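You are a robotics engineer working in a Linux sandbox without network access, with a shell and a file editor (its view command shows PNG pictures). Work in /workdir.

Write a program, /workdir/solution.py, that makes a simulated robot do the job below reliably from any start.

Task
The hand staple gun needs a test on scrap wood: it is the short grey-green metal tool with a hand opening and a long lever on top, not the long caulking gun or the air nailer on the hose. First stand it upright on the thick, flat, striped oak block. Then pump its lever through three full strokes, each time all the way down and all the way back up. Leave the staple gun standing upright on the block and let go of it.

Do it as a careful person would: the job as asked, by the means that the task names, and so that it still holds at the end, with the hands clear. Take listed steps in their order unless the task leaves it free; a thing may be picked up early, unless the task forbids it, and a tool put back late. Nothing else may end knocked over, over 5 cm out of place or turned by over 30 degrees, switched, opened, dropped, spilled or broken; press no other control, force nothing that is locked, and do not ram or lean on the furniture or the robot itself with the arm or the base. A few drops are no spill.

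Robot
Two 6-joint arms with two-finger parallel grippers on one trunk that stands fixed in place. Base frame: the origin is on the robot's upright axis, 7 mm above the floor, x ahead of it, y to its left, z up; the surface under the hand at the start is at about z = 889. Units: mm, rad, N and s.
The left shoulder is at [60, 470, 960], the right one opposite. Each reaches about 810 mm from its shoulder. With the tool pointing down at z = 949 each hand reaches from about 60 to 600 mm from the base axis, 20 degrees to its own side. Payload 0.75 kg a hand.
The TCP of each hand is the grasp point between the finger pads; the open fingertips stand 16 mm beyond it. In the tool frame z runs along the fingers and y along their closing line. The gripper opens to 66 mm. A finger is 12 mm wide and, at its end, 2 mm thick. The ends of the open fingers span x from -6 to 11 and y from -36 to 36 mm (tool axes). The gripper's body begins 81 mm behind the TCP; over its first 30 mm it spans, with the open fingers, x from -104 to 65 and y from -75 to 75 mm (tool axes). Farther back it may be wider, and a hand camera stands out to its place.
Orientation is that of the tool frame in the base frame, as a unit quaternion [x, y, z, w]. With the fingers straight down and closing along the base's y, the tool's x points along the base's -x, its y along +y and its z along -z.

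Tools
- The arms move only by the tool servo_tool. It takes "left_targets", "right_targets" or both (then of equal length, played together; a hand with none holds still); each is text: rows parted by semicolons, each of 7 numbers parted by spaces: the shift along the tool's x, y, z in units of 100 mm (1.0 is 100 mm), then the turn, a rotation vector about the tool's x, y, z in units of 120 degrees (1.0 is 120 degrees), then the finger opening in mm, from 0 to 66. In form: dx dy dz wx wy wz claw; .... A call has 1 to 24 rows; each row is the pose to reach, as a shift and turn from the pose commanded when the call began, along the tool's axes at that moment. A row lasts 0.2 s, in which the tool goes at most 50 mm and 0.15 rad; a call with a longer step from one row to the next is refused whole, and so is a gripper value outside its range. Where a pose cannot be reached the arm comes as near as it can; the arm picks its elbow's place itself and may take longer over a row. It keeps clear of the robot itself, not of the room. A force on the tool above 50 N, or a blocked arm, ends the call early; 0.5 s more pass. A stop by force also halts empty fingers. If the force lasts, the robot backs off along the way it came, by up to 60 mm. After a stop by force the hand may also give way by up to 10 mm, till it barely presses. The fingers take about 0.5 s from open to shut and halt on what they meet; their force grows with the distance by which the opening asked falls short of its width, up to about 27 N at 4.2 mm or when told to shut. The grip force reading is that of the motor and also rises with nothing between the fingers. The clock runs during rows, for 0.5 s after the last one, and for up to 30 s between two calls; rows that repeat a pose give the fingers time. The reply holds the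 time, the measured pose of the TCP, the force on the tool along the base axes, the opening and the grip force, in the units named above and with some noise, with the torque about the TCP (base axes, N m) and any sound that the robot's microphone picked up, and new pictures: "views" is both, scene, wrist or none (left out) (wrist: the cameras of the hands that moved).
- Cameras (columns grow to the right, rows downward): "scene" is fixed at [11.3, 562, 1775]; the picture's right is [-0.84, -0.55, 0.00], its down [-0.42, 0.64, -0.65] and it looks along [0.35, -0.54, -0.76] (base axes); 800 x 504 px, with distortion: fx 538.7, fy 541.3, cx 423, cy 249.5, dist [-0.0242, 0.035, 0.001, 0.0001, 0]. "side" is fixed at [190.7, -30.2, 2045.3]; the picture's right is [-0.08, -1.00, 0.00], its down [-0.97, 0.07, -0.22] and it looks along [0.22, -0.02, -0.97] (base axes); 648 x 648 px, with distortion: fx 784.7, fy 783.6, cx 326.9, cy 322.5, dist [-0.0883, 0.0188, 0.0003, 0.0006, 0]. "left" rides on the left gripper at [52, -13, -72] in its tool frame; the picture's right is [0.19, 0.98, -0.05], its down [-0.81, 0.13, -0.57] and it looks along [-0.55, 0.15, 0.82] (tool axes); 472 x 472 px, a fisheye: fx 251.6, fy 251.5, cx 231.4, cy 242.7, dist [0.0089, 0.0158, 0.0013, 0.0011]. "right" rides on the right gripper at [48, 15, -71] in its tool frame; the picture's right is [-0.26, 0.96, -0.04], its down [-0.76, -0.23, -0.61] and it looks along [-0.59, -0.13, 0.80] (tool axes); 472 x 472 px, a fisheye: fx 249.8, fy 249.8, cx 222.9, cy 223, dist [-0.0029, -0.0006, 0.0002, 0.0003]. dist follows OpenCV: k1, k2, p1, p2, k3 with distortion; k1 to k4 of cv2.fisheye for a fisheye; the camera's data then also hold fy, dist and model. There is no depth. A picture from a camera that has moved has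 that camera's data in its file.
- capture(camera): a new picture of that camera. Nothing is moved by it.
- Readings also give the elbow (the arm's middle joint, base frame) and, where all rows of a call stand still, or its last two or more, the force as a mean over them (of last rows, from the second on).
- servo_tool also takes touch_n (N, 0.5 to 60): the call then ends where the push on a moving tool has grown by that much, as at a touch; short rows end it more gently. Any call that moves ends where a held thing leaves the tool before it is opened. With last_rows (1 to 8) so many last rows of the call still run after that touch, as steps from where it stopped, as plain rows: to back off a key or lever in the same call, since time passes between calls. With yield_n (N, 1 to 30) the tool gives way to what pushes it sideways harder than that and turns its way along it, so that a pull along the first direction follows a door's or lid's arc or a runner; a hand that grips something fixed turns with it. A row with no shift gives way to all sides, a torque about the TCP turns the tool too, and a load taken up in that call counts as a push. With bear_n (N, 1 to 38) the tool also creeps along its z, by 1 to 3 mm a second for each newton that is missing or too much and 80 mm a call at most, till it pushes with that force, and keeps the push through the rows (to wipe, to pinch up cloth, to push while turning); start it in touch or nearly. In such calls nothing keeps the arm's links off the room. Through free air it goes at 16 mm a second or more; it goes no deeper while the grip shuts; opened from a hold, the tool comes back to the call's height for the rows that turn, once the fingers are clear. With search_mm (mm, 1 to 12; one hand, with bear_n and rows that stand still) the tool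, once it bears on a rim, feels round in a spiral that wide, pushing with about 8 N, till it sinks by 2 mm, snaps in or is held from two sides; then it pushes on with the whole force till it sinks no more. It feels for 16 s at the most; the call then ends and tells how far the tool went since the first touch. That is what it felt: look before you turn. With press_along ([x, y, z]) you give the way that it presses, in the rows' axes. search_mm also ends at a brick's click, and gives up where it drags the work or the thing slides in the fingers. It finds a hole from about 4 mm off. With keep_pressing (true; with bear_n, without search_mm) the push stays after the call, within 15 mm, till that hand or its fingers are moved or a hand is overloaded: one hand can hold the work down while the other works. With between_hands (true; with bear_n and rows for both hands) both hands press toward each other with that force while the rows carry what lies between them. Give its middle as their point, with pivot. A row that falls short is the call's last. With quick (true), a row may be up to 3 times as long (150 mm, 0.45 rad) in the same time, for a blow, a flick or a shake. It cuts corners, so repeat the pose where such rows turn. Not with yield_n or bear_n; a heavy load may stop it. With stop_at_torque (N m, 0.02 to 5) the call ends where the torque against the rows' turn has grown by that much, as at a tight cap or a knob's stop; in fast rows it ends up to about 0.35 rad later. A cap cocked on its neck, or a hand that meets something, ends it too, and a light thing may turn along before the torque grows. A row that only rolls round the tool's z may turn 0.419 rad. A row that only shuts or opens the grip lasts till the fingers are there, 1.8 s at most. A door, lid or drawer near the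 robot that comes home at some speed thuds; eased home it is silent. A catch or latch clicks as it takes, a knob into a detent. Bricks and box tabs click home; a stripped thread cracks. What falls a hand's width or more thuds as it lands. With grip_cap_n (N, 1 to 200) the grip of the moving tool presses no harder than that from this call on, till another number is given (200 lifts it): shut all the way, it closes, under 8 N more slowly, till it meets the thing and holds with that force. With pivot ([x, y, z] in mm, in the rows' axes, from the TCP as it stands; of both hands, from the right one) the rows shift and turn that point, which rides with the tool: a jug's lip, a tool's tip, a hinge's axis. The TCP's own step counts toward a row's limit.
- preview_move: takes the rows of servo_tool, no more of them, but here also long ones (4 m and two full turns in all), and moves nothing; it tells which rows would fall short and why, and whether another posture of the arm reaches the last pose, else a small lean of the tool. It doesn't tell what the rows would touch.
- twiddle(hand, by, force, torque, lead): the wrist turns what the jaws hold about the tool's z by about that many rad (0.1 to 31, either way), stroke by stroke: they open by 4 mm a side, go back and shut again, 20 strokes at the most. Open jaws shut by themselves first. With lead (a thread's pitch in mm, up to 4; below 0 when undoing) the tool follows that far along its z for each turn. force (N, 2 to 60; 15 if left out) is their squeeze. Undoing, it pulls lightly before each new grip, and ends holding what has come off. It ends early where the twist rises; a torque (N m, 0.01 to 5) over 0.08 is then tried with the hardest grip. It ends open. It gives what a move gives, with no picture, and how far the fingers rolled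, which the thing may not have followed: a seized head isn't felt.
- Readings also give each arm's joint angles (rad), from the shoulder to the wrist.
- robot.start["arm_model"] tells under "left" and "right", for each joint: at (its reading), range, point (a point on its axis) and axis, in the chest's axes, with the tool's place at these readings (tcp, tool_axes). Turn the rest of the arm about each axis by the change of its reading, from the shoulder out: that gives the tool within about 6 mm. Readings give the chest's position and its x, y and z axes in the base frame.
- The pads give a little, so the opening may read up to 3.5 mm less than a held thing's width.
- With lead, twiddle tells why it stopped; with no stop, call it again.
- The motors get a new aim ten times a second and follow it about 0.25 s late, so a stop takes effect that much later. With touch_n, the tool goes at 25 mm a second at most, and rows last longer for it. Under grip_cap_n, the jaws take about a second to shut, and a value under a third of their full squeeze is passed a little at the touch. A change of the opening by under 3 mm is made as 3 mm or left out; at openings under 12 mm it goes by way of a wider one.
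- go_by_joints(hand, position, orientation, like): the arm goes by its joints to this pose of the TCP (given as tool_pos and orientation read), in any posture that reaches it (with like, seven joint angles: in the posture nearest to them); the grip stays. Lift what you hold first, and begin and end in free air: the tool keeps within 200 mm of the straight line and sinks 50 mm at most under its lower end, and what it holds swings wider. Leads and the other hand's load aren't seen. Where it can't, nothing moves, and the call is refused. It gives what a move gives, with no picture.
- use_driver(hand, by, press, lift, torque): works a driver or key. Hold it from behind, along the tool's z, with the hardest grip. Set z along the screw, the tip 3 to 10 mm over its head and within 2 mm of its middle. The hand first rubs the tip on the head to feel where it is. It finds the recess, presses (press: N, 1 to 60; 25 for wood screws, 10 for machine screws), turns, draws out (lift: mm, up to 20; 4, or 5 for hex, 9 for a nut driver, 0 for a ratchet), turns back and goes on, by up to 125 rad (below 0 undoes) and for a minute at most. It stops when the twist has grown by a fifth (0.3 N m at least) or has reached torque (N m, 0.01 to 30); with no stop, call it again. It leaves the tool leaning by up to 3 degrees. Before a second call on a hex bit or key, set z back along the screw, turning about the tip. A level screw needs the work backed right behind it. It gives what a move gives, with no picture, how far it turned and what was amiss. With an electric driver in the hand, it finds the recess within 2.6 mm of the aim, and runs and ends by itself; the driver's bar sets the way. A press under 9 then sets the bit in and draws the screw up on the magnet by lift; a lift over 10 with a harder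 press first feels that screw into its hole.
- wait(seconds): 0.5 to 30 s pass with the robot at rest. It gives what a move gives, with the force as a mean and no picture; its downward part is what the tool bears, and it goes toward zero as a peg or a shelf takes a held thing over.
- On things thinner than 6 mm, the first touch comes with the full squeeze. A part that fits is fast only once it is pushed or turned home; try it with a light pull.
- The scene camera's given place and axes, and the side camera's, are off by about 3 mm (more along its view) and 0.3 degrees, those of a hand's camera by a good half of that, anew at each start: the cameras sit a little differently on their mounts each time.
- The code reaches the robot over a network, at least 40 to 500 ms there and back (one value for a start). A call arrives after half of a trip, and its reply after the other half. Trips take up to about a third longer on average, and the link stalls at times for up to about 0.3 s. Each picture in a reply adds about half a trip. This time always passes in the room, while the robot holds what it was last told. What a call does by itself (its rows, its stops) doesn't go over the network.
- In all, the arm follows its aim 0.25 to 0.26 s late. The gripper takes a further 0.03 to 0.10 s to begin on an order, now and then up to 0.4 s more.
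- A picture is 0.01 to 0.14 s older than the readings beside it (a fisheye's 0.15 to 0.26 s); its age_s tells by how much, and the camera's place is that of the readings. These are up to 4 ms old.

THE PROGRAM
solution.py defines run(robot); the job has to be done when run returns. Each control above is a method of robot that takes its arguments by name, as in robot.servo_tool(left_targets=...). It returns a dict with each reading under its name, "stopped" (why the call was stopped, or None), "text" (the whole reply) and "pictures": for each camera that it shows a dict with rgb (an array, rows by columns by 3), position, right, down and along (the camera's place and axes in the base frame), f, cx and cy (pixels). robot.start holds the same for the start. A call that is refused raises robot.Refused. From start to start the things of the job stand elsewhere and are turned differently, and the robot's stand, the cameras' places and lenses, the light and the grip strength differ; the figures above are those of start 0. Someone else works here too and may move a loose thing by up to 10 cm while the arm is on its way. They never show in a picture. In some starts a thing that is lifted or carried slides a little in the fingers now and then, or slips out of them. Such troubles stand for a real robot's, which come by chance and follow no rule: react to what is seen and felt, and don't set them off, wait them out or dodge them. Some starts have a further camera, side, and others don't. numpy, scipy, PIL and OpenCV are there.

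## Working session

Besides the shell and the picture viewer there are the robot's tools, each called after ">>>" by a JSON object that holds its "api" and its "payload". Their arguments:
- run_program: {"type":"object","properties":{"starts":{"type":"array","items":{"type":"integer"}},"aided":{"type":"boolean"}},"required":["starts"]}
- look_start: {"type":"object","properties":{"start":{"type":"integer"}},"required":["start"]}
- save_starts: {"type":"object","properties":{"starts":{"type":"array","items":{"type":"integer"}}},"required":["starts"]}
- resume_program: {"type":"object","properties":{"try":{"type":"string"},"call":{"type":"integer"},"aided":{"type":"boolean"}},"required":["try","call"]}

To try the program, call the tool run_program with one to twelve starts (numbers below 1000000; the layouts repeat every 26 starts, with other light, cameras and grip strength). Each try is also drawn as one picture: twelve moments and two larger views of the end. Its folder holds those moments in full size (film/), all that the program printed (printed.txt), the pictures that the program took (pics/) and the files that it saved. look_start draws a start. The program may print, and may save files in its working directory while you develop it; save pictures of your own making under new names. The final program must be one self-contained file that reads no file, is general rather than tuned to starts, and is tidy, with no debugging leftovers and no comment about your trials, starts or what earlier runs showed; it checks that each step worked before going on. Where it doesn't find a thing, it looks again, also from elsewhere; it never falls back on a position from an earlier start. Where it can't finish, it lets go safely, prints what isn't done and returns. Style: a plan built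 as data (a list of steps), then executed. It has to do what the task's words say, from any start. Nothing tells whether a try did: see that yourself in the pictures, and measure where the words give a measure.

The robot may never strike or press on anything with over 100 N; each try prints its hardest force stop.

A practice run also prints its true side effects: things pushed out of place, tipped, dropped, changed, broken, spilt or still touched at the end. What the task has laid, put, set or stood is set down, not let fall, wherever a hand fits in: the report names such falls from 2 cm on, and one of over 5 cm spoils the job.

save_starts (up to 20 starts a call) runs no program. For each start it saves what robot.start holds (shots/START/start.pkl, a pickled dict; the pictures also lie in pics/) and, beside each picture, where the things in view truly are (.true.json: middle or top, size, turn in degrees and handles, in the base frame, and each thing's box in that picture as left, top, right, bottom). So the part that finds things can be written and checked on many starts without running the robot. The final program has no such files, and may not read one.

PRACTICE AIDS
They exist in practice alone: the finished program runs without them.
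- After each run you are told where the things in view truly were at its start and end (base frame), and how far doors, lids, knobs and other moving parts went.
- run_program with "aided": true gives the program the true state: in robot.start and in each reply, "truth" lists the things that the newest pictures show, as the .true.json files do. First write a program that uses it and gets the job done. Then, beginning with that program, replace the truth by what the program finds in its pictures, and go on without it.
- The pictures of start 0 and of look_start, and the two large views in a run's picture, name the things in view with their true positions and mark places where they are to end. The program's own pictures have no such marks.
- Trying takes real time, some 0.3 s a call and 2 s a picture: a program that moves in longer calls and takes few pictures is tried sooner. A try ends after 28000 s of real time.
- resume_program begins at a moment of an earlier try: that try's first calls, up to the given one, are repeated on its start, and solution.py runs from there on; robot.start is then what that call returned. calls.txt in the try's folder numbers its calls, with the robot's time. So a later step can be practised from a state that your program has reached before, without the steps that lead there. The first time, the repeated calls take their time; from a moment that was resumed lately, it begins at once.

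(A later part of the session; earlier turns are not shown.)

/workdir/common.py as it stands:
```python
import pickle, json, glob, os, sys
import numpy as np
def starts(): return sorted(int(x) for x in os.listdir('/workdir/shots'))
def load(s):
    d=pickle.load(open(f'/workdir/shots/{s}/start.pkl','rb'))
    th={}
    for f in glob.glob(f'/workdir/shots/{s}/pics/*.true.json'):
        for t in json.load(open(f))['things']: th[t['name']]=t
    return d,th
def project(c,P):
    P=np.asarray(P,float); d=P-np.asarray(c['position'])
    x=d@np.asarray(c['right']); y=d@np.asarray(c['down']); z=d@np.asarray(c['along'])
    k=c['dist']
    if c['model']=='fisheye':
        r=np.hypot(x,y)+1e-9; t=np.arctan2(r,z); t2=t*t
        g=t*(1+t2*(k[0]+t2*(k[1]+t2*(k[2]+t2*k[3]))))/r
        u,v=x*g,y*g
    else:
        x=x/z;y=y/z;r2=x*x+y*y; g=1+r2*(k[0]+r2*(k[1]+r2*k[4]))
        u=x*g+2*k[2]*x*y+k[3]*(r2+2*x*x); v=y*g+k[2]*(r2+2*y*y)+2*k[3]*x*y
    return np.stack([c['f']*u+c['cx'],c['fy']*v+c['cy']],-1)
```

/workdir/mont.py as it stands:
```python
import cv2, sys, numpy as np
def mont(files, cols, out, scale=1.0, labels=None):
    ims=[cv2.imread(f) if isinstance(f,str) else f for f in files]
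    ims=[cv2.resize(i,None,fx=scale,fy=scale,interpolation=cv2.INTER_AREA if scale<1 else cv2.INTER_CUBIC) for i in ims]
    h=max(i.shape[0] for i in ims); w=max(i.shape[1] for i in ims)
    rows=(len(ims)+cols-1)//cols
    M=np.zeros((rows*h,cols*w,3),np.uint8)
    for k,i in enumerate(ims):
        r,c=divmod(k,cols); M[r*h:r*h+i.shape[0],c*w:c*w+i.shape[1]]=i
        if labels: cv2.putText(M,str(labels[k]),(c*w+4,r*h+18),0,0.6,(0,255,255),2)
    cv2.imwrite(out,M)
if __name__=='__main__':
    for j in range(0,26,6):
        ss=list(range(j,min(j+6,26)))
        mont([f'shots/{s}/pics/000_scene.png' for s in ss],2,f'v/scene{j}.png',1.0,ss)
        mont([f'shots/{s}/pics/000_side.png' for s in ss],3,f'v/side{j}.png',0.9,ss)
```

```bash
cd /workdir && cat src/c_vision.py; cat dev.py t_plan.py
```

```text
# ---------------------------------------------------------------- seeing

# A picture's tone has three channels: log brightness, red against green, and green against blue.
# A tint says in which direction of these a thing differs from the bench.
TINTS = {"steel": np.array([-0.25, -1.0, 0.0], np.float32), "wood": np.array([0.0, 0.6, 0.7], np.float32)}


def camera_pose(picture):
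    pose = shift(*picture["position"])
    pose[:3, :3] = np.transpose([picture["right"], picture["down"], picture["along"]])
    return pose


def blur(image, sigma):
    return cv2.GaussianBlur(image, (0, 0), sigma)


def gradients(image):
    return cv2.Sobel(image, cv2.CV_32F, 1, 0) / 8, cv2.Sobel(image, cv2.CV_32F, 0, 1) / 8


def sample(image, pixels):
    """The image's values at a two-dimensional array of pixels, zero outside it."""
    pixels = np.clip(pixels, -50, 3000).astype(np.float32)
    return cv2.remap(image, pixels[..., 0], pixels[..., 1], cv2.INTER_LINEAR)


@dataclass
class Thing:
    shape: Shape
    tint: str
    pose: np.ndarray
    size: float
    loose: bool = False                 # not known to rest on a surface
    stretch: tuple = (1.0, 1.0, 1.0)

    def to_room(self, points):
        return place(self.pose, np.asarray(points) * self.size * self.stretch)

    def to_own(self, points):
        return place(inverse(self.pose), points) / self.size / self.stretch

    def distance(self, points):
        return self.shape.distance(self.to_own(points)) * self.size

    @property
    def middle(self):
        return self.to_room(self.shape.middle)

    def moved(self, step, pivot=None):
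        """The thing shifted, and turned about the pivot or else its middle."""
        about = shift(*(self.middle if pivot is None else pivot))
        return replace(self, pose=nudged(about, np.asarray(step, float)) @ inverse(about) @ self.pose)

    def zoomed(self, eye, factor):
        """The larger and farther thing that looks the same from the eye."""
        step = np.r_[(self.pose[:3, 3] - eye) * (factor - 1), 0, 0, 0]
        return replace(self, pose=nudged(self.pose, step), size=self.size * factor)


class View:
    """One picture, prepared for matching.  `pose` is the camera's `given` pose as corrected."""

    def __init__(self, name, picture, robot_parts):
        self.name, self.picture, self.on_hand = name, picture, name in SIDES
        self.given = self.pose = self.expected = camera_pose(picture)
        self.doubt = np.repeat([6.0, 3 * DEG] if self.on_hand else [3.5, 0.3 * DEG], 3)
        red, green, blue = np.moveaxis(np.log(blur(picture["rgb"].astype(np.float32), 0.6) + 14), 2, 0)
        self.tone = np.dstack([(red + green + blue) / 3, 3 * blur(red - green, 0.7), 1.5 * blur(green - blue, 0.7)])
        clear = np.ones(red.shape, np.uint8)
        for part in robot_parts:
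            pixels = self.project(part[unit(part - self.eye) @ self.pose[:3, 2] > 0.2])
            if len(pixels) > 2:
                cv2.fillConvexPoly(clear, cv2.convexHull(pixels.round().astype(np.int32)), 0)
        if self.on_hand:
            rows, columns = np.indices(red.shape)
            clear[np.hypot(columns - picture["cx"], rows - picture["cy"]) > 0.56 * len(red)] = 0
        self.clear = cv2.erode(clear, np.ones((5, 5), np.uint8), borderValue=0).astype(np.float32)
        self.maps = {}

    @property
    def eye(self):
        return self.pose[:3, 3]

    def project(self, points):
        lens, k = self.picture, self.picture["dist"]
        x, y, z = np.moveaxis((points - self.eye) @ self.pose[:3, :3], -1, 0)
        radius = np.hypot(x, y) + 1e-9
        if lens["model"] == "fisheye":
            angle = np.arctan2(radius, z)
            a2 = np.minimum(angle ** 2, 2)
            gain = angle * (1 + a2 * (k[0] + a2 * (k[1] + a2 * (k[2] + a2 * k[3])))) / radius
            u, v = x * gain, y * gain
        else:
            z = np.maximum(z, 0.2 * radius)
            x, y, r2 = x / z, y / z, np.minimum((radius / z) ** 2, 1.2)
            gain = 1 + r2 * (k[0] + r2 * (k[1] + r2 * k[4]))
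            u = x * gain + 2 * k[2] * x * y + k[3] * (r2 + 2 * x * x)
            v = y * gain + k[2] * (r2 + 2 * y * y) + 2 * k[3] * x * y
        return np.stack([lens["f"] * u + lens["cx"], lens["fy"] * v + lens["cy"]], -1)

    def edge_map(self, tint):
        """At half size: the direction of edges (as doubled angles) and of the rise in the tint."""
        if tint not in self.maps:
            dx, dy = gradients(blur(self.tone, 0.8))
            energy = (dx * dx + dy * dy).sum(2) + 0.04 ** 2
            tx, ty = dx @ TINTS[tint], dy @ TINTS[tint]
            steepness = np.sqrt(tx * tx + ty * ty + 0.05 ** 2)
            layers = np.dstack([(dx * dx - dy * dy).sum(2) / energy, 2 * (dx * dy).sum(2) / energy,
                                tx / steepness, ty / steepness]) * self.clear[..., None]
            self.maps[tint] = np.ascontiguousarray(blur(layers, 1.3)[::2, ::2])
        return self.maps[tint]

    def outline(self, thing, others=()):
        """The thing's visible edges: points, pixels, normals in the picture, weights, is-outline.

        A normal is a pixel long, or from close by as long as a millimetre looks."""
        points, tangents, normals, outer = thing.shape.edges(thing.to_own(self.eye))
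        points, along, out = thing.to_room([points, points + tangents, points + normals])
        pixels, along, out = self.project(np.array([points, along, out]))
        across = unit((along - pixels)[:, ::-1] * [1, -1])
        across *= np.sign(((out - pixels) * across).sum(1, keepdims=True))
        across *= np.maximum(self.picture["f"] / length(points - self.eye), 1)[:, None]
        weights = np.minimum(length(along - pixels), 1.0) * np.where(outer, 1.0, 0.35)
        for other in others:
            own = other.to_own(points)
            weights[other.shape.crossed(own, unit(other.to_own(self.eye) - own))[0]] = 0
        keep = (weights > 0) & (unit(points - self.eye) @ self.pose[:3, 2] > 0.15)
        return points[keep], pixels[keep], across[keep], weights[keep], outer[keep]

    def match(self, thing, offsets, others=()):
        """How well the thing's edges match the picture when shifted by each of the pixel offsets."""
        _, pixels, across, weights, outer = self.outline(thing, others)
        if len(pixels) < 8:
            return np.zeros(offsets.shape[:2])
        cells, (nx, ny) = (pixels / 2).round().astype(int), unit(across).T
        corner = cells.min(0)
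        template = np.zeros((*(np.ptp(cells, axis=0)[::-1] + 1), 4), np.float32)
        np.add.at(template, tuple((cells - corner).T[::-1]),
                  weights[:, None] * np.c_[nx * nx - ny * ny, 2 * nx * ny, -nx * outer, -ny * outer])
        offsets = np.clip(offsets / 2, -150, 150)
        low = np.floor(offsets.min((0, 1)))
        size = (np.ceil(offsets.max((0, 1))) - low).astype(int) + template.shape[1::-1] + 1
        window = cv2.warpAffine(self.edge_map(thing.tint), np.c_[np.eye(2), -corner - low], tuple(size),
                                flags=cv2.INTER_NEAREST)
        scores = sum(cv2.matchTemplate(a, b, cv2.TM_CCORR) for a, b in zip(cv2.split(window), cv2.split(template)))
        return sample(scores, offsets - low) / (weights.sum() + 10)

    def nearest_edges(self, pixels, across, reach):
        """For each pixel the offset along its normal to the likeliest edge, and how clear that is."""
        steps = np.arange(-np.ceil(2 * reach) - 2, np.ceil(2 * reach) + 3)
        line = pixels[:, None] + steps[None, :, None] * across[:, None]
        tangent = (across[:, ::-1] * [1, -1])[:, None]
        before, on, after = (sample(self.tone, line + k * tangent) for k in (-1.5, 0, 1.5))
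        profile = (before + on + after) / 3
        slope = length(profile[:, 2:] - profile[:, :-2]) / 2
        askew = length(after - before)[:, 2:-2] / 3
        left, peak, right = slope[:, :-2], slope[:, 1:-1], slope[:, 2:]
        clarity = peak ** 2 / (peak ** 2 + 3 * askew ** 2 + 0.03 ** 2) * ((peak > left) & (peak >= right))
        clarity *= sample(self.clear, line[:, 2:-2])
        where = steps[2:-2] + np.clip(0.5 * (right - left) / (np.abs(2 * peak - left - right) + 1e-6), -0.5, 0.5)
        best = np.arange(len(pixels)), np.argmax(clarity * np.exp(-0.5 * (where / reach) ** 2), 1)
        return where[best], clarity[best]

    def evidence(self, thing, others=()):
        """Weight of the thing's outline that is found in the picture, and weight that is in view."""
        _, pixels, across, weights, outer = self.outline(thing, others)
        if not outer.any():
            return np.zeros(2)
        pixels, weights = pixels[outer], weights[outer] * sample(self.clear, pixels[None, outer])[0]
        offsets, clarity = self.nearest_edges(pixels, across[outer], 1.5)
        return np.array([weights @ (np.minimum(1.4 * clarity, 1) * np.exp(-0.5 * (offsets / 1.3) ** 2)),
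                         weights.sum()])


def support(views, thing, others=()):
    """Share of the thing's outline, as far as it is in view, that the pictures confirm."""
    found, in_view = sum(view.evidence(thing, others) for view in views)
    return found / (in_view + 3)


def without(things, thing):
    return [other for other in things if other is not thing]


def adjust(views, things, fixed=(), reaches=(4, 3, 2, 1.5, 1.5), level=0.0, cameras=True):
    """Fit things and camera poses to the edges by least squares; return the fitted things.

    `fixed` things only serve to set the cameras.  With `level`, the common height and size of
    the things are fitted too, the height within about that much."""
    things = list(things)
    doubts = [[level, level / 600]]
    for thing in things:
        doubts.append([30, 30, 30, 0.15, 0.15, 0.3] if thing.loose else [30, 30, 0, 0, 0, 0.3])
        doubts.append([0.004 if level else 0] * 3)
    doubts = np.concatenate(doubts + [view.doubt * cameras for view in views]) + 1e-6
    first_view, change = 2 + 9 * len(things), np.zeros(len(doubts))
    change[first_view:] = cameras * np.ravel([step_between(view.expected, view.pose) for view in views])
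    for reach in reaches:
        normal, pull = np.diag(doubts ** -2), -change / doubts ** 2
        everything = [*things, *fixed]
        for (v, view), (t, thing) in product(enumerate(views), enumerate(everything)):
            points, pixels, across, weights, _ = view.outline(thing, without(everything, thing))
            if len(points) < 8:
                continue
            offsets, clarity = view.nearest_edges(pixels, across, reach)
            weights = weights * clarity * np.maximum(1 - (offsets / (1.8 * reach)) ** 2, 0) ** 2 / (0.5 * reach) ** 2
            slope = (((view.project(points + np.eye(3)[:, None]) - pixels) * across).sum(2) / length(across) ** 2).T
            rows = np.zeros((len(points), len(doubts)))
            rows[:, first_view + 6 * v:first_view + 6 * v + 6] = -np.c_[slope, np.cross(points - view.eye, slope)]
            if t < len(things):
                growth = (slope @ thing.pose[:3, :3]) * place(inverse(thing.pose), points)
                rows[:, 0], rows[:, 1] = slope[:, 2], growth.sum(1)
                rows[:, 2 + 9 * t:11 + 9 * t] = np.c_[slope, np.cross(points - thing.middle, slope), growth]
            normal += rows.T @ (rows * weights[:, None])
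            pull += rows.T @ (weights * offsets)
        step = np.linalg.solve(normal, pull)
        change += step
        for t, thing in enumerate(things):
            own = step[2 + 9 * t:11 + 9 * t]
            things[t] = replace(thing.moved(own[:6] + [0, 0, step[0], 0, 0, 0]), size=thing.size * (1 + step[1]),
                                stretch=thing.stretch * (1 + own[6:]))
        for view, own in zip(views, step[first_view:].reshape(-1, 6)):
            view.pose = nudged(view.pose, own)
    return things


def square(radius, spacing):
    """A square grid of two-dimensional offsets."""
    steps = np.arange(-np.ceil(radius / spacing), np.ceil(radius / spacing) + 1) * spacing
    return np.stack(np.meshgrid(steps, steps, indexing="ij"), -1)


def best_cell(scores):
    return np.unravel_index(np.argmax(scores), scores.shape)


def best_step(views, things, others, pivot, doubt):
    """The step about the pivot, within the doubt, that lays the things best on the edges; its match."""
    chance, probes = np.random.default_rng(0), []
    for view, thing in product(views, things):
        parts = view.outline(thing, without([*things, *others], thing))
        near = sample(view.clear, parts[1][:, None] + square(20, 20).reshape(-1, 2)).any(1) if len(parts[1]) else []
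        chosen = chance.permutation(np.flatnonzero(near))[:110]
        if len(chosen) >= 8:
            points, pixels, across, weights, outer = (part[chosen] for part in parts)
            motions = np.array([step[:3] + np.cross(step[3:], points - pivot) for step in np.diag(doubt)])
            slopes = (view.project(points + motions) - view.project(points - motions)) / 2
            nx, ny = unit(across).T
            wanted = np.c_[nx * nx - ny * ny, 2 * nx * ny, -nx * outer, -ny * outer] * weights[:, None]
            probes.append((view.edge_map(thing.tint), pixels, slopes.reshape(6, -1), wanted / (weights.sum() + 10)))
    trials = np.vstack([np.zeros(6), chance.normal(size=(9000, 6))])
    for spread in (0.3, 0.18, 0.1, 0.05, 0.0):
        scores = -0.008 * length(trials) ** 2
        for edge_map, pixels, slopes, wanted in probes:
            edges = sample(edge_map, (pixels + (trials @ slopes).reshape(len(trials), -1, 2)) / 2)
            scores += edges.reshape(len(trials), -1) @ wanted.astype(np.float32).ravel()
        elite = trials[np.argsort(-scores)[:60]]
        trials = np.vstack([elite, np.repeat(elite, 30, 0) + spread * chance.normal(size=(1800, 6))])
    return trials[0] * doubt, scores.max()


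def aim(view, things, others=()):
    """Set the camera, within its doubt, so that known things match best; return the match."""
    view.pose = view.expected
    step, score = best_step([view], things, others, view.eye, view.doubt)
    view.pose = nudged(view.pose, -step)
    return score


def likely_spots(views, thing, count):
    """Places on the bench, at the height of the thing's middle, where its tint stands out."""
    grid = square(700, 10)[38:106] + [600, 0]
    points = np.dstack([grid, np.full(grid.shape[:2], thing.middle[2])])
    width = np.ptp(thing.shape.points, axis=0)[:2].min() / 60 + 1.3
    scores = 0
    for view in views:
        pixels = view.project(points)
        clear, tint = sample(view.clear, pixels), sample(blur(view.tone @ TINTS[thing.tint], 2), pixels)
        if clear.any():
            tint = np.clip(tint - np.median(tint[clear > 0]), -0.15, 0.6) * clear
            around = blur(tint, 3 * width) / (blur(clear, 3 * width) + 0.01)
            scores = scores + blur(tint - around * clear, width)
    scores = scores + np.zeros(grid.shape[:2], np.float32)
    peaks = scores == cv2.dilate(scores, np.ones((9, 9)))
    return grid[peaks][np.argsort(-scores[peaks])[:count]]


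def scan(views, thing, spots, radius, turns, others=(), count=4):
    """The best few distinct (match, thing) for the thing turned and moved to near the spots."""
    grid = np.pad(square(radius, 3), ((0, 0), (0, 0), (0, 1)))
    found = []
    for spot, angle in product(spots, turns):
        trial = thing.moved([*(spot - thing.middle[:2]), 0, 0, 0, angle])
        scores = sum(view.match(trial, view.project(trial.middle + grid) - view.project(trial.middle), others)
                     for view in views)
        found.append((scores.max(), trial.moved([*grid[best_cell(scores)], 0, 0, 0])))
    distinct = []
    for score, trial in sorted(found, key=lambda pair: -pair[0]):
        if len(distinct) < count and all(
                length(step_between(trial.pose, kept.pose) * np.repeat([1, 100], 3)) > 30 for _, kept in distinct):
            distinct.append((score, trial))
    return distinct


def find(views, thing, spots, radius, turns, others=(), **freedom):
    """The thing, fitted where it matches the views best near the spots, and its match."""
    fitted = [adjust(views, [trial], others, cameras=False, **freedom)[0]
              for _, trial in scan(views, thing, spots, radius, turns, others)]
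    scores = [np.mean([view.match(trial, square(1, 1), others).max() for view in views])
              + support(views, trial, others) for trial in fitted]
    return fitted[np.argmax(scores)], max(scores)


HALF_TURN, FULL_TURN = np.arange(0, 180, 5) * DEG, np.arange(0, 360, 7.5) * DEG


def find_work(lead, views):
    """Find block and gun in the lead view, then their distance and size with the other views."""
    lead.pose = lead.expected
    found = []
    for height in range(680, 1130, 55):
        block = Thing(BLOCK, "wood", shift(z=height), 1.0)
        found.append(find([lead], block, likely_spots([lead], block, 6), 60, HALF_TURN, level=20))
    block = max(found, key=lambda pair: pair[1])[0]
    block = block.zoomed(lead.eye, 1 / block.size)
    gun = Thing(gun_shape(), "steel", shift(z=block.pose[2, 3]), 1.0)
    gun, _ = find([lead], gun, likely_spots([lead], gun, 6), 55, FULL_TURN, [block])
    options = [[gun.zoomed(lead.eye, size), block.zoomed(lead.eye, size)] for size in np.arange(0.88, 1.13, 0.02)]
    things = max(options, key=lambda option: sum(aim(view, option) for view in without(views, lead)))
    for view in without(views, lead):
        aim(view, things)
    gun, block = adjust(views, things, reaches=(5, 4, 3, 2, 2, 1.5), level=40)
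    gun, _ = find(views, gun, [gun.middle[:2], *likely_spots(views, gun, 2)], 45, FULL_TURN, [block])
    return adjust(views, [gun, block], reaches=(3, 2, 1.5, 1.5), level=20)


def find_brink(views, gun, block):
    """Frame on the bench's front edge, its x pointing onto the bench."""
    height, near = block.pose[2, 3], block.middle[0]
    depths, lengths = np.arange(-330.0, 0), np.arange(-250.0, 600, 5)
    grid = np.stack(np.broadcast_arrays(depths[:, None], lengths, 0.0), -1)
    edge_maps = []
    for view in views:
        pixels = view.project(STAND.points[unit(STAND.points - view.eye) @ view.pose[:3, 2] > 0.2]) / 2
        edge_maps.append(view.edge_map("wood").copy())
        if len(pixels) > 2 and not view.on_hand:
            cv2.fillConvexPoly(edge_maps[-1], cv2.convexHull(pixels.astype(np.int32)), 0)
    best = -np.inf, None
    for angle in np.arange(-20, 20.1, 0.25) * DEG:
        frame, scores = standing(near, block.middle[1], height, angle), 0
        points = place(frame, grid)
        for view, edge_map in zip(views, edge_maps):
            pixels = view.project(points)
            nx, ny = np.moveaxis(unit(np.gradient(pixels, axis=1))[..., ::-1] * [1, -1], -1, 0)
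            edges = sample(edge_map, pixels / 2)
            along = (edges[..., 0] * (nx * nx - ny * ny) + edges[..., 1] * 2 * nx * ny).mean(1)
            scores = scores + np.sqrt(np.maximum(along, 0) + 0.01)
        scores = scores - 0.5 * np.array([scores[min(k + 18, 300):k + 80].max() for k in range(len(scores))])
        scores[depths > place(inverse(frame), gun.middle)[0]] = -9
        if scores.max() > best[0]:
            best = scores.max(), frame @ shift(depths[np.argmax(scores)])
    return best[1]


def find_clutter(views, gun, block, brink):
    """The board and the cradle that it stands on, as far as the pictures confirm them."""
    known = [gun, block]
    around = gun.middle + np.pad(square(330, 110).reshape(-1, 2), ((0, 0), (0, 1)))
    spots = [spot[:2] for spot in around if place(inverse(brink), spot)[0] > 150
             and length(spot[:2] - block.middle[:2]) > 150 and 100 < length(spot - gun.middle) < 400]
    for shape in (BOARD, CRADLE):
        thing = Thing(shape, "wood", shift(z=block.pose[2, 3]), block.size)
        thing, _ = find(views, thing, spots, 57, HALF_TURN, known)
        if support(views, thing, known) > 0.3:
            known.append(thing)
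            spots = thing.middle[:2] + square(80, 80).reshape(-1, 2)
    return known[2:]
import glob,time,sys,os
os.environ.setdefault('OPENBLAS_NUM_THREADS','1')
for _f in sorted(glob.glob('/workdir/src/*.py')): exec(compile(open(_f).read(),_f,'exec'))
cv2.setNumThreads(1)
from common import load,starts,pickle
from mont import mont
np.set_printoptions(suppress=True,precision=2,linewidth=200)
def truthposes(th):
    g=th['staple gun']; b=th['oak worktop offcut']; s=b['size'][0]/260; z=g['foot_top_z'][0]
    return standing(*g['centre'][:2],z,g['yaw']*DEG),standing(*b['centre'][:2],z,b['yaw']*DEG),s
def mkview(arms,rep,n): return View(n,rep['pictures'][n],[p for a in arms for p in a.visible_parts(rep,n)])
def draw(view,things,K=1,brink=None):
    im=view.picture['rgb'][...,::-1]; im=(255*(im/255.)**0.75).astype('uint8'); im[...,2]=np.where(view.clear>0,im[...,2],im[...,2]//2+70)
    im=cv2.resize(im,None,fx=K,fy=K,interpolation=cv2.INTER_CUBIC)
    for t in things:
        _,px,_,_,o=view.outline(t,without(things,t))
        for (u,v),oo in zip((px+.5)*K,o):
            if oo or K>1: cv2.circle(im,(int(u),int(v)),1,(0,255,0) if oo else (255,0,0),-1)
    if brink is not None:
        for u,v in (view.project(place(brink,[[0,y,0] for y in range(-300,700,20)]))+.5)*K: cv2.circle(im,(int(u),int(v)),2,(255,255,0),-1)
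    return im
def err(t,T,sym=False):
    d=t.pose[:3,3]-T[:3,3]; a=wrapped(yaw_of(t.pose)-yaw_of(T)); a=wrapped(2*a)/2 if sym else a
    return np.r_[d,a/DEG].round(1)
from dev import *
def getroom(s):
    d,th=load(s); w=pickle.load(open(f'v/w{s}.pkl','rb')); z=w['size']
    return Room(Thing(gun_shape(),'steel',w['gun'],z),Thing(BLOCK,'wood',w['block'],z),[Thing(BOARD if b else CRADLE,'wood',p,z) for b,p in w['cl']],w['brink']),[Arm(d,h) for h in SIDES]
def gname(g): return '%s%s x%d p%d%s'%(g.hand.side[0].upper(),'lift' if g.balanced else 'slide',g.pose[0,3],round(np.arcsin(g.pose[0,2])/DEG),'f' if g.pose[1,1]<0 else '')
def one(s):
    room,hands=getroom(s%100)
    if s>=100:
        r=np.random.default_rng(s)
        while True:
            g=room.gun.moved([*r.uniform(-70,70,2),0,0,0,r.uniform(-3.14,3.14)])
            if room.block_gap(g.pose)>15 and room.clearance(g.pose,GUN_HULL*room.size)>15 and place(inverse(room.brink),g.to_room(FOOTPRINT))[:,0].min()>0: break
        room=replace(room,gun=g)
    t0=time.time(); im=np.full((300,470,3),255,np.uint8)
    px=lambda p:np.stack([(450-p[...,1])*.45,(950-p[...,0])*.45],-1).astype(np.int32)
    for t in [room.block,*room.clutter]:
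        for u,v in px(t.to_room(t.shape.points)): cv2.circle(im,(int(u),int(v)),1,(0,0,200) if t.shape is BOARD else (60,130,180),-1)
    cv2.polylines(im,[px(place(room.brink,[[0,-500,0],[0,800,0]]))],0,(200,200,0))
    def dg(P,c,w=1):
        cv2.polylines(im,[px(place(P,FOOTPRINT[[0,1,-1,-2]]*room.size))],1,c,w)
        if w>1: cv2.circle(im,tuple(int(k) for k in px(place(P,[70,0,0]))),5,c,-1)
    o=f'{s}:'; here=room.gun.pose
    try:
        mv=plan_moves(room,hands); o+=f' {time.time()-t0:.0f}s'
        for g,P in mv:
            c,R=find_route(room,g,here,P)
            o+=f' | {gname(g)} lean {g.hand.strain(here@g.pose)/DEG:.0f},{g.hand.strain(R@g.pose).max()/DEG:.0f},{g.hand.strain(P@g.pose)/DEG:.0f} c{c:.1f} h{R[:,2,3].max()-room.bench_top:.0f}'
            for Q in R[::2]: dg(Q,(255,200,200) if g.hand.side=='left' else (180,230,180))
            here=P
        for g,P in mv: dg(P,(255,0,0) if g.hand.side=='left' else (0,140,0),2)
        p=best_press(replace(room,gun=replace(room.gun,pose=here)),hands)
        o+=f' | m{room.block_margin(here):.0f} press {p.hand.side[0]} {p.pitch/DEG:.0f} {p.roll/DEG:.0f} c{p.cost(here[None],room)[0]:.1f}'
    except Setback as e: o+=' FAIL'
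    dg(room.gun.pose,(0,0,0),2)
    return o,im
if __name__=='__main__':
    from multiprocessing import Pool
    ss=[int(x) for x in sys.argv[1:]] or list(range(26)); ims=[]
    for o,im in Pool(2).imap(one,ss): print(o,flush=True); ims.append(im)
    mont(ims,5,'v/a.png',0.8,ss)
```

```bash
cd /workdir && ls runs | tail -30; cat exp/e6.py; time python t_plan.py $(seq 0 25) 2>&1 | tail -40
```

```text
003_start21
004_start13
004_start21
005_start22
005_start9
006_start16
006_start24
006_start3
006_start4
006_start8
006_start9
007_start52
007_start53
007_start56
007_start57
007_start59
007_start60
007_start61
007_start64
007_start67
007_start68
007_start73
007_start74
008_start0
008_start1
008_start19
008_start8
009_start0
010_start12
010_start19
def run(robot):
    import pickle
    out=[]; d=robot.start
    for side,sg in (('left',1),('right',-1)):
        a=Arm(d,side)
        for base in ([-10*sg,0,70,0,75,0],[-10*sg,25,45,15,55,0],[-10*sg,38,26,0,35,0]):
            q=np.array(base)*DEG; C=a.frames(q)[2]
            r=robot.go_by_joints(hand=side,position=C[:3,3].tolist(),orientation=Rotation.from_matrix(C[:3,:3]).as_quat().tolist())
            out.append((side,'abs',q.copy(),a.angles(r),a.angles(robot.wait(seconds=1.5)),r[side+'_wrist_force'],r[side+'_torque']))
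            if side=='left' and base[1]==0: print(robot.preview_move(left_targets='-5 0 0 0 0 0 66')['text'][:600])
            for j in ([1],[2],[4],[0,3,5]):
                for dq in (-6,-2,6,2):
                    q0=q.copy(); q[j]+=dq*DEG; P=a.frames(np.linspace(q0,q,6)[1:])[2]; rel=inverse(C)@P; C=P[-1]
                    rows=np.c_[rel[:,:3,3]/100,Rotation.from_matrix(rel[:,:3,:3]).as_rotvec()/(120*DEG),np.full(len(rel),66)]
                    r=robot.servo_tool(**{side+'_targets':';'.join(' '.join('%.6f'%v for v in row) for row in rows)})
                    r2=robot.wait(seconds=1.5)
                    out.append((side,f'{j[0]}{dq:+d}',q.copy(),a.angles(r),a.angles(r2),r2[side+'_wrist_force'],r2[side+'_torque']))
            r=robot.go_by_joints(hand=side,position=C[:3,3].tolist(),orientation=Rotation.from_matrix(C[:3,:3]).as_quat().tolist())
            out.append((side,'abs',q.copy(),a.angles(r),a.angles(robot.wait(seconds=1.5)),r[side+'_wrist_force'],r[side+'_torque']))
    pickle.dump(out,open('id.pkl','wb'))
0: 2s | Rlift x19 p-56 lean 0,0,0 c0.5 h52 | m38 press r 12 0 c0.2
1: 1s | Llift x-6 p16 lean 4,5,0 c0.5 h12 | Rlift x3 p-48 lean 3,4,0 c0.7 h51 | m37 press r 36 0 c0.9
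2: 2s | Llift x4 p-32 lean 0,0,0 c0.7 h48 | m34 press r 0 0 c0.4
3: 2s | Llift x3 p-40f lean 0,0,0 c0.5 h48 | m34 press r 24 0 c1.6
4: 2s | Llift x-4 p40f lean 0,0,0 c0.3 h48 | Rlift x4 p-32f lean 0,1,0 c0.4 h48 | m35 press r 24 0 c0.6
5: 2s | Llift x7 p0f lean 0,0,0 c0.3 h12 | Rlift x6 p-8 lean 0,1,0 c0.9 h48 | m34 press r 0 0 c0.3
6: 2s | Llift x18 p-48f lean 0,1,0 c0.6 h49 | m35 press r 12 0 c1.6
7: 2s | Llift x9 p8 lean 12,14,0 c3.1 h12 | Rlift x20 p-56 lean 3,4,0 c0.8 h52 | m29 press r 36 0 c1.0
8: 2s | Llift x17 p-64 lean 0,0,0 c0.5 h48 | m35 press r 0 0 c1.5
9: FAIL
10: 2s | Llift x9 p8 lean 0,1,0 c0.2 h12 | Rlift x21 p-40 lean 0,0,0 c0.5 h52 | m42 press r 24 0 c0.4
11: 1s | Llift x2 p-56 lean 0,1,0 c0.5 h47 | m39 press r 12 0 c1.0
12: 2s | Llift x3 p-56 lean 0,2,1 c0.6 h51 | m26 press r 24 0 c1.7
13: 2s | Llift x20 p-48f lean 0,0,0 c0.8 h51 | m43 press r 36 0 c2.1
14: 2s | Llift x3 p-40 lean 0,1,0 c0.6 h48 | m35 press r 0 0 c0.6
15: 2s | Rlift x5 p-24f lean 0,2,0 c0.7 h52 | m39 press r 24 0 c0.5
16: 1s | Rslide x-77 p32 lean 0,0,0 c0.1 h4 | Rlift x-6 p24f lean 1,3,0 c0.6 h52 | m45 press r 12 0 c0.2
17: 1s | Llift x4 p-32 lean 3,4,0 c0.9 h47 | m30 press r 0 0 c0.8
18: 2s | Llift x4 p-32f lean 0,0,0 c0.3 h12 | Rlift x4 p-40 lean 0,2,0 c0.5 h51 | m40 press r 24 0 c0.4
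19: 1s | Llift x-6 p16f lean 0,0,0 c0.7 h15 | Rlift x5 p-16 lean 0,0,0 c0.5 h48 | m35 press r 0 0 c0.1
20: 1s | Llift x19 p-72 lean 0,1,0 c0.6 h52 | m30 press r 24 0 c1.5
21: 1s | Llift x7 p0 lean 0,0,0 c0.1 h12 | Llift x2 p-48 lean 0,1,0 c0.5 h48 | m33 press r 24 0 c1.3
22: FAIL
23: 2s | Llift x18 p-72 lean 0,2,1 c0.7 h51 | m28 press r 12 0 c1.7
24: 2s | Llift x3 p-48 lean 0,1,0 c0.6 h53 | m27 press r 12 0 c1.6
25: 1s | Rlift x19 p-64 lean 0,1,0 c0.6 h51 | m42 press r 24 0 c0.6
real	0m26.360s
user	0m51.146s
sys	0m0.721s
```

View /workdir/v/a.png

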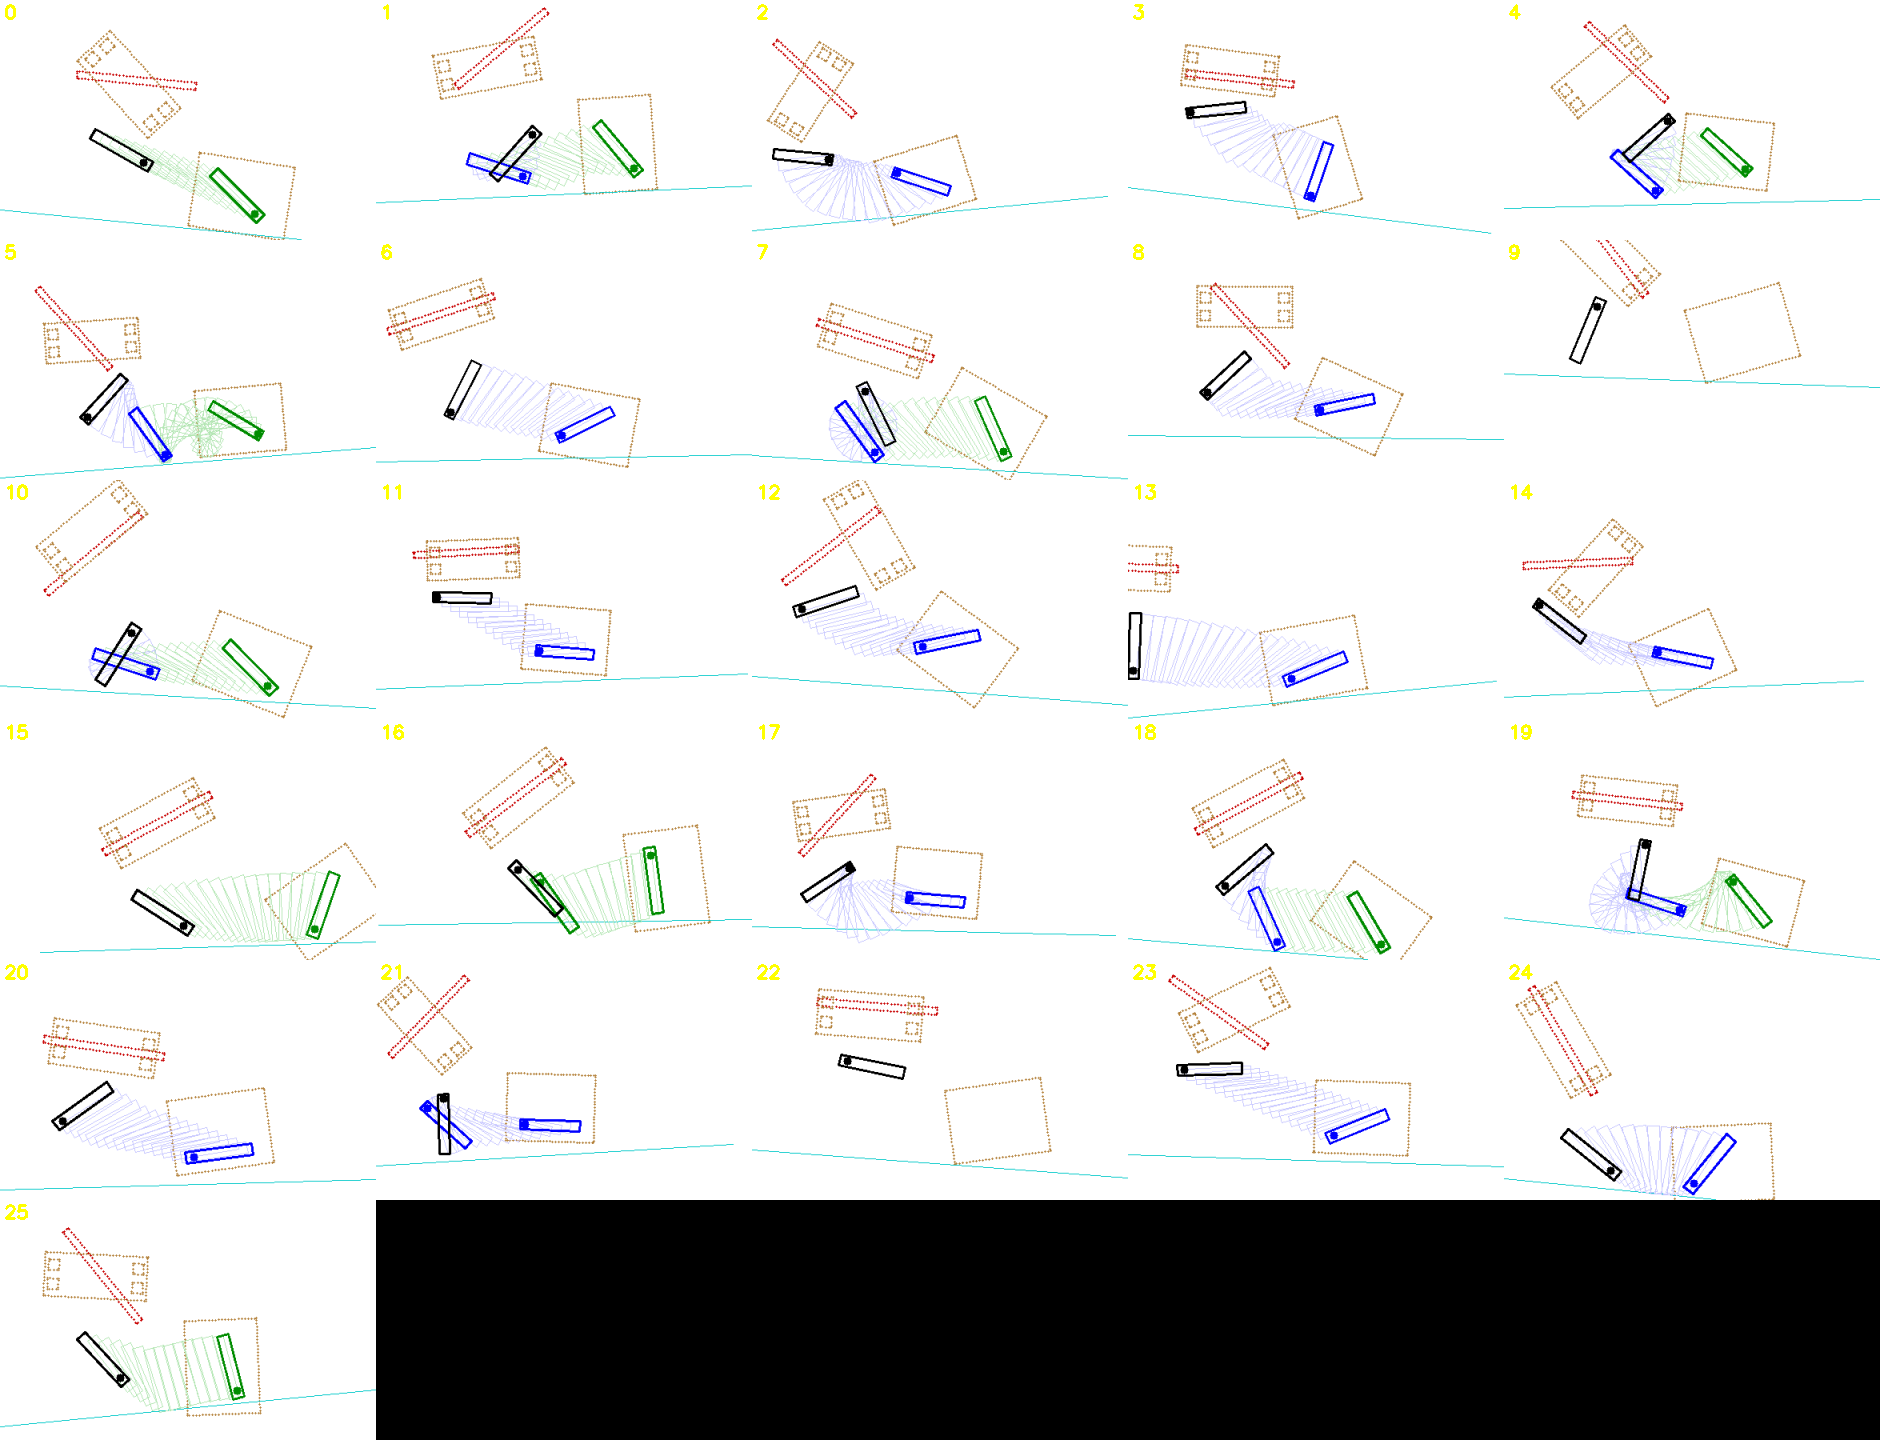

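```bash
cd /workdir && python -c "
import pickle,numpy as np
np.set_printoptions(suppress=True,precision=1,linewidth=200)
o=pickle.load(open('runs/010_start12/id.pkl','rb'))
for s,n,q,a,b,F,T in o:
    if s=='left': print(n,np.degrees(q),'lag',np.degrees(q-a),'w',np.degrees(q-b)[1:3],F)
" | sed -E 's/ +/ /g'; python - <<'E'
import pickle
d=pickle.load(open('/workdir/shots/0/start.pkl','rb'))
print(d['arm_model']['left'])
E
```

```text
abs [-10. 0. 70. 0. 75. 0.] lag [ 0. -2.2 0.2 0.3 -0.6 -0.1] w [-2.1 0.2] [18.4, -3.9, 12.1]
1-6 [-10. -6. 70. 0. 75. 0.] lag [-0.1 -2.2 -0.2 0.1 -0.4 -0.2] w [-2.2 -0.1] [2.1, 0.2, -8.7]
1-2 [-10. -8. 70. 0. 75. 0.] lag [-0.1 -2. -0.1 0.3 -0.4 -0.2] w [-2. -0.1] [6.9, -2.7, 0.7]
1+6 [-10. -2. 70. 0. 75. 0.] lag [ 0. -0.2 -0.1 0.1 -0.2 -0.2] w [-0.2 -0.2] [3.6, -0.6, 9.1]
1+2 [-10. 0. 70. 0. 75. 0.] lag [ 0. -0.1 -0.2 0.1 -0.1 -0.2] w [-0.1 -0.2] [-2.9, -1.0, 2.5]
2-6 [-10. 0. 64. 0. 75. 0.] lag [-0.1 -0.3 -0.4 0.1 -0.4 -0.2] w [-0.3 -0.4] [-13.9, 3.1, -16.4]
2-2 [-10. 0. 62. 0. 75. 0.] lag [-0.1 -0.3 -0.9 0. -0.4 -0.2] w [-0.3 -0.9] [-12.2, 4.0, -12.2]
2+6 [-10. 0. 68. 0. 75. 0.] lag [ 0. -0.4 -0. 0. -0.1 -0.2] w [-0.4 -0. ] [2.8, -0.5, 6.3]
2+2 [-10. 0. 70. 0. 75. 0.] lag [ 0. -0.4 -0. 0. -0.1 -0.2] w [-0.4 -0. ] [-0.7, 0.9, 1.3]
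4-6 [-10. 0. 70. 0. 69. 0.] lag [ 0. -0.4 -0. 0.3 -0.8 -0.3] w [-0.4 -0. ] [-0.6, -1.0, 3.8]
4-2 [-10. 0. 70. 0. 67. 0.] lag [ 0. -0.4 -0.1 -0.1 -0.4 0.1] w [-0.4 -0.1] [3.8, 1.2, 9.2]
4+6 [-10. 0. 70. 0. 73. 0.] lag [ 0. -0.4 -0.2 -0.1 0.2 0.1] w [-0.4 -0.2] [1.7, 0.1, 3.1]
4+2 [-10. 0. 70. 0. 75. 0.] lag [ 0. -0.4 -0.2 -0.2 0.3 0.2] w [-0.4 -0.2] [0.7, -0.3, 1.3]
0-6 [-16. 0. 70. -6. 75. -6.] lag [-0. -0.3 -0.3 -0.4 -0.3 0. ] w [-0.3 -0.3] [-9.2, 3.6, -9.2]
0-2 [-18. 0. 70. -8. 75. -8.] lag [-0.1 -0.2 -0.4 -0.5 -0.3 -0.2] w [-0.2 -0.4] [-5.0, 3.3, -1.9]
0+6 [-12. 0. 70. -2. 75. -2.] lag [ 0.2 -0.3 -0.3 0.4 -0.1 0.2] w [-0.3 -0.3] [-6.1, 0.6, -3.9]
0+2 [-10. 0. 70. 0. 75. 0.] lag [ 0.2 -0.4 -0.5 0.1 0.1 0.1] w [-0.4 -0.5] [1.3, -1.0, 1.5]
abs [-10. 0. 70. 0. 75. 0.] lag [ 0.2 -0.4 -0.5 0.1 0.1 0.1] w [-0.4 -0.5] [1.1, -1.1, 3.2]
abs [-10. 25. 45. 15. 55. 0.] lag [ 0.1 0. -1.2 0.4 -0.5 0.1] w [-0.2 -1. ] [-22.8, 3.6, -12.2]
1-6 [-10. 19. 45. 15. 55. 0.] lag [ 0. -2.9 -0.3 0.3 -0.3 -0.3] w [-2.9 -0.1] [-0.2, -1.2, -9.2]
1-2 [-10. 17. 45. 15. 55. 0.] lag [ 0. -2.9 0. 0.1 -0.6 -0.1] w [-2.6 0. ] [23.0, -3.3, 13.0]
1+6 [-10. 23. 45. 15. 55. 0.] lag [ 0. -0.4 -0.1 -0.2 -0.3 0.1] w [-0.4 -0.1] [-1.8, 0.7, 2.8]
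1+2 [-10. 25. 45. 15. 55. 0.] lag [ 0. -0.5 -0.4 -0.2 -0.2 0.1] w [-0.5 -0.4] [-23.4, 4.4, -13.6]
2-6 [-10. 25. 39. 15. 55. 0.] lag [ 0. -0.8 0.2 -0.2 -0.7 0.1] w [-0.8 0.3] [-26.0, 5.3, -17.6]
2-2 [-10. 25. 37. 15. 55. 0.] lag [ 0. -0.9 -0.5 0.4 -0.4 -0.3] w [-0.9 -0.5] [-6.5, 1.8, -3.2]
2+6 [-10. 25. 43. 15. 55. 0.] lag [-0.1 -0.8 0.1 0.3 -0.3 -0.1] w [-0.8 0.1] [-8.8, 0.9, -3.9]
2+2 [-10. 25. 45. 15. 55. 0.] lag [-0.1 -0.8 0.2 0.3 -0.3 -0.2] w [-0.8 0.2] [6.7, -1.6, 8.4]
4-6 [-10. 25. 45. 15. 49. 0.] lag [-0.1 -0.8 -0.3 0.2 -0.5 0. ] w [-0.8 -0.3] [-10.6, 2.9, -4.4]
4-2 [-10. 25. 45. 15. 47. 0.] lag [-0.1 -0.8 0. 0.4 -0.6 -0.4] w [-0.8 0. ] [-8.2, 0.8, -1.9]
4+6 [-10. 25. 45. 15. 53. 0.] lag [-0.1 -0.8 -0.1 0.2 -0.2 -0.1] w [-0.8 -0.1] [-14.4, 1.9, -7.6]
4+2 [-10. 25. 45. 15. 55. 0.] lag [-0.1 -0.8 -0.3 0.1 0.2 0. ] w [-0.8 -0.3] [-2.6, 1.0, 0.3]
0-6 [-16. 25. 45. 9. 55. -6.] lag [-0.2 -0.7 -0.4 -0.1 -0.1 -0.5] w [-0.7 -0.4] [-22.6, 6.7, -14.0]
0-2 [-18. 25. 45. 7. 55. -8.] lag [-0.3 -0.7 -0.1 0.1 -0.5 -0.6] w [-0.7 -0.1] [4.7, -0.4, 5.8]
0+6 [-12. 25. 45. 13. 55. -2.] lag [ 0.2 -0.8 -0.5 0.1 -0.2 0.2] w [-0.8 -0.5] [5.6, -2.0, 6.8]
0+2 [-10. 25. 45. 15. 55. 0.] lag [ 0.3 -0.8 -0.6 -0.2 -0. 0.4] w [-0.8 -0.6] [9.8, -4.2, 9.5]
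abs [-10. 25. 45. 15. 55. 0.] lag [ 0.2 -0.8 -0.6 -0.3 -0. 0.4] w [-0.8 -0.6] [2.3, -0.4, 4.1]
abs [-10. 38. 26. 0. 35. 0.] lag [ 0.1 -0.3 -1. -0.1 -0.7 -0.4] w [-0.3 -1. ] [-26.9, 3.6, -12.1]
1-6 [-10. 32. 26. 0. 35. 0.] lag [ 0. -3.5 0.5 0.4 -0.8 -0.3] w [-3.4 0.5] [5.8, -1.6, -5.2]
1-2 [-10. 30. 26. 0. 35. 0.] lag [ 0.1 -3.2 0.2 -0.7 -0.7 0.4] w [-3.2 0.2] [0.9, 1.0, -9.5]
1+6 [-10. 36. 26. 0. 35. 0.] lag [ 0.1 0.4 -1.8 -0.3 0.6 0.2] w [ 0.4 -2.1] [7.3, -1.3, 9.3]
1+2 [-10. 38. 26. 0. 35. 0.] lag [ 0.1 -0.3 -0.9 0.3 -0. -0.4] w [-0.3 -0.9] [-28.9, 3.9, -15.4]
2-6 [-10. 38. 20. 0. 35. 0.] lag [ 0.1 -1.8 1.5 0.1 -1.3 -0.1] w [-1.8 1.5] [5.4, -3.1, 6.0]
2-2 [-10. 38. 18. 0. 35. 0.] lag [ 0. -1.8 -1.2 0.3 -0.1 -0.2] w [-1.8 -1.2] [8.7, -1.8, 1.8]
2+6 [-10. 38. 24. 0. 35. 0.] lag [ 0. -1.2 -0.7 -0.2 -0.1 0.3] w [-1.2 -1.1] [20.8, -4.9, 10.8]
2+2 [-10. 38. 26. 0. 35. 0.] lag [ 0. -1.1 -0.8 -0.2 -0.1 0.2] w [-1.1 -0.8] [-16.6, 1.7, -11.0]
4-6 [-10. 38. 26. 0. 29. 0.] lag [ 0. -1.2 -0.6 -0.1 -0.8 0. ] w [-1.2 -0.5] [-17.4, 2.8, -8.6]
4-2 [-10. 38. 26. 0. 27. 0.] lag [ 0. -1.1 -0.5 0. 0. -0.1] w [-1.1 -0.5] [14.1, -2.0, 10.6]
4+6 [-10. 38. 26. 0. 33. 0.] lag [ 0. -1.1 -0.6 0.2 0.6 -0.1] w [-1.1 -0.7] [13.6, -3.3, 7.2]
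4+2 [-10. 38. 26. 0. 35. 0.] lag [ 0. -1.1 -1. 0.2 0.3 -0.3] w [-1.1 -1. ] [-4.7, 0.0, -4.1]
0-6 [-16. 38. 26. -6. 35. -6.] lag [-0.2 -1.1 0.5 -0.1 -0.8 -0.3] w [-1. 0.6] [-6.0, 2.4, 0.4]
0-2 [-18. 38. 26. -8. 35. -8.] lag [-0.2 -1.1 0.9 -0.2 -1. 0. ] w [-1.1 0.8] [-11.4, 2.9, -4.1]
0+6 [-12. 38. 26. -2. 35. -2.] lag [ 0.2 -1.4 0.7 0.1 -1.1 0.1] w [-1.4 0.7] [-15.6, 4.1, -8.3]
0+2 [-10. 38. 26. 0. 35. 0.] lag [ 0.2 -1.4 0.4 0.2 -0.7 0. ] w [-1.4 0.4] [2.6, -1.0, 3.2]
abs [-10. 38. 26. 0. 35. 0.] lag [ 0.2 -1.4 0.4 0.2 -0.7 0. ] w [-1.4 0.4] [2.6, -0.8, 3.2]
{'at': [0.00314, -0.33807, 0.0, 1.58877, -0.00297, 1.89962, 0.00122], 'range': [[-3.05433, 3.05433], [-1.81514, 1.22173], [0.0, 0.0], [0.03491, 3.10669], [-3.05433, 3.05433], [-1.8326, 2.19911], [-3.05433, 3.05433]], 'point': [[60.0, 470.0, -48.1], [60.0, 470.0, 0.0], [60.0, 470.0, 0.0], [16.7, 470.1, 302.8], [206.5, 469.5, 365.7], [301.4, 469.2, 397.2], [300.5, 469.5, 292.5]], 'axis': [[0.0, 0.0, -1.0], [0.0031, 1.0, 0.0], [0.0, 0.0, 0.0], [0.0031, 1.0, 0.0], [-0.9492, 0.003, -0.3147], [0.0022, 1.0, 0.0027], [0.0086, -0.0028, 1.0]], 'slides': [False, False, False, False, False, False, False], 'tcp': [299.8, 469.8, 197.5], 'tool_axes': [[-1.0, 0.0002, 0.0078], [0.0002, 1.0, 0.0028], [-0.0078, 0.0028, -1.0]]}
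```

```bash
cd /workdir && python - <<'E'
import pickle,numpy as np
np.set_printoptions(suppress=True,precision=1,linewidth=200)
for r in ('008_start1','008_start19','008_start8'):
    L=pickle.load(open(f'runs/{r}/rec.pkl','rb'))
    print(r)
    idx=[i for i,(n,k,rep) in enumerate(L) if rep.get('stopped')]
    for i in range(idx[0]-7,idx[0]+1):
        n,k,rep=L[i]
        if n!='servo_tool': continue
        s='left' if 'left_targets' in k else 'right'
        print(i,k[s+'_targets'].count(';')+1,round(rep['time_s']-L[i-1][2].get('time_s',0),1),np.degrees(np.delete(rep[s+'_joint angles'],2)),rep[s+'_wrist_force'],rep[s+'_torque'])
    print(L[idx[0]][2]['text'].split('time_s')[0][:900])
E
```

```text
Traceback (most recent call last):
  File "<stdin>", line 4, in <module>
FileNotFoundError: [Errno 2] No such file or directory: 'runs/008_start1/rec.pkl'
```

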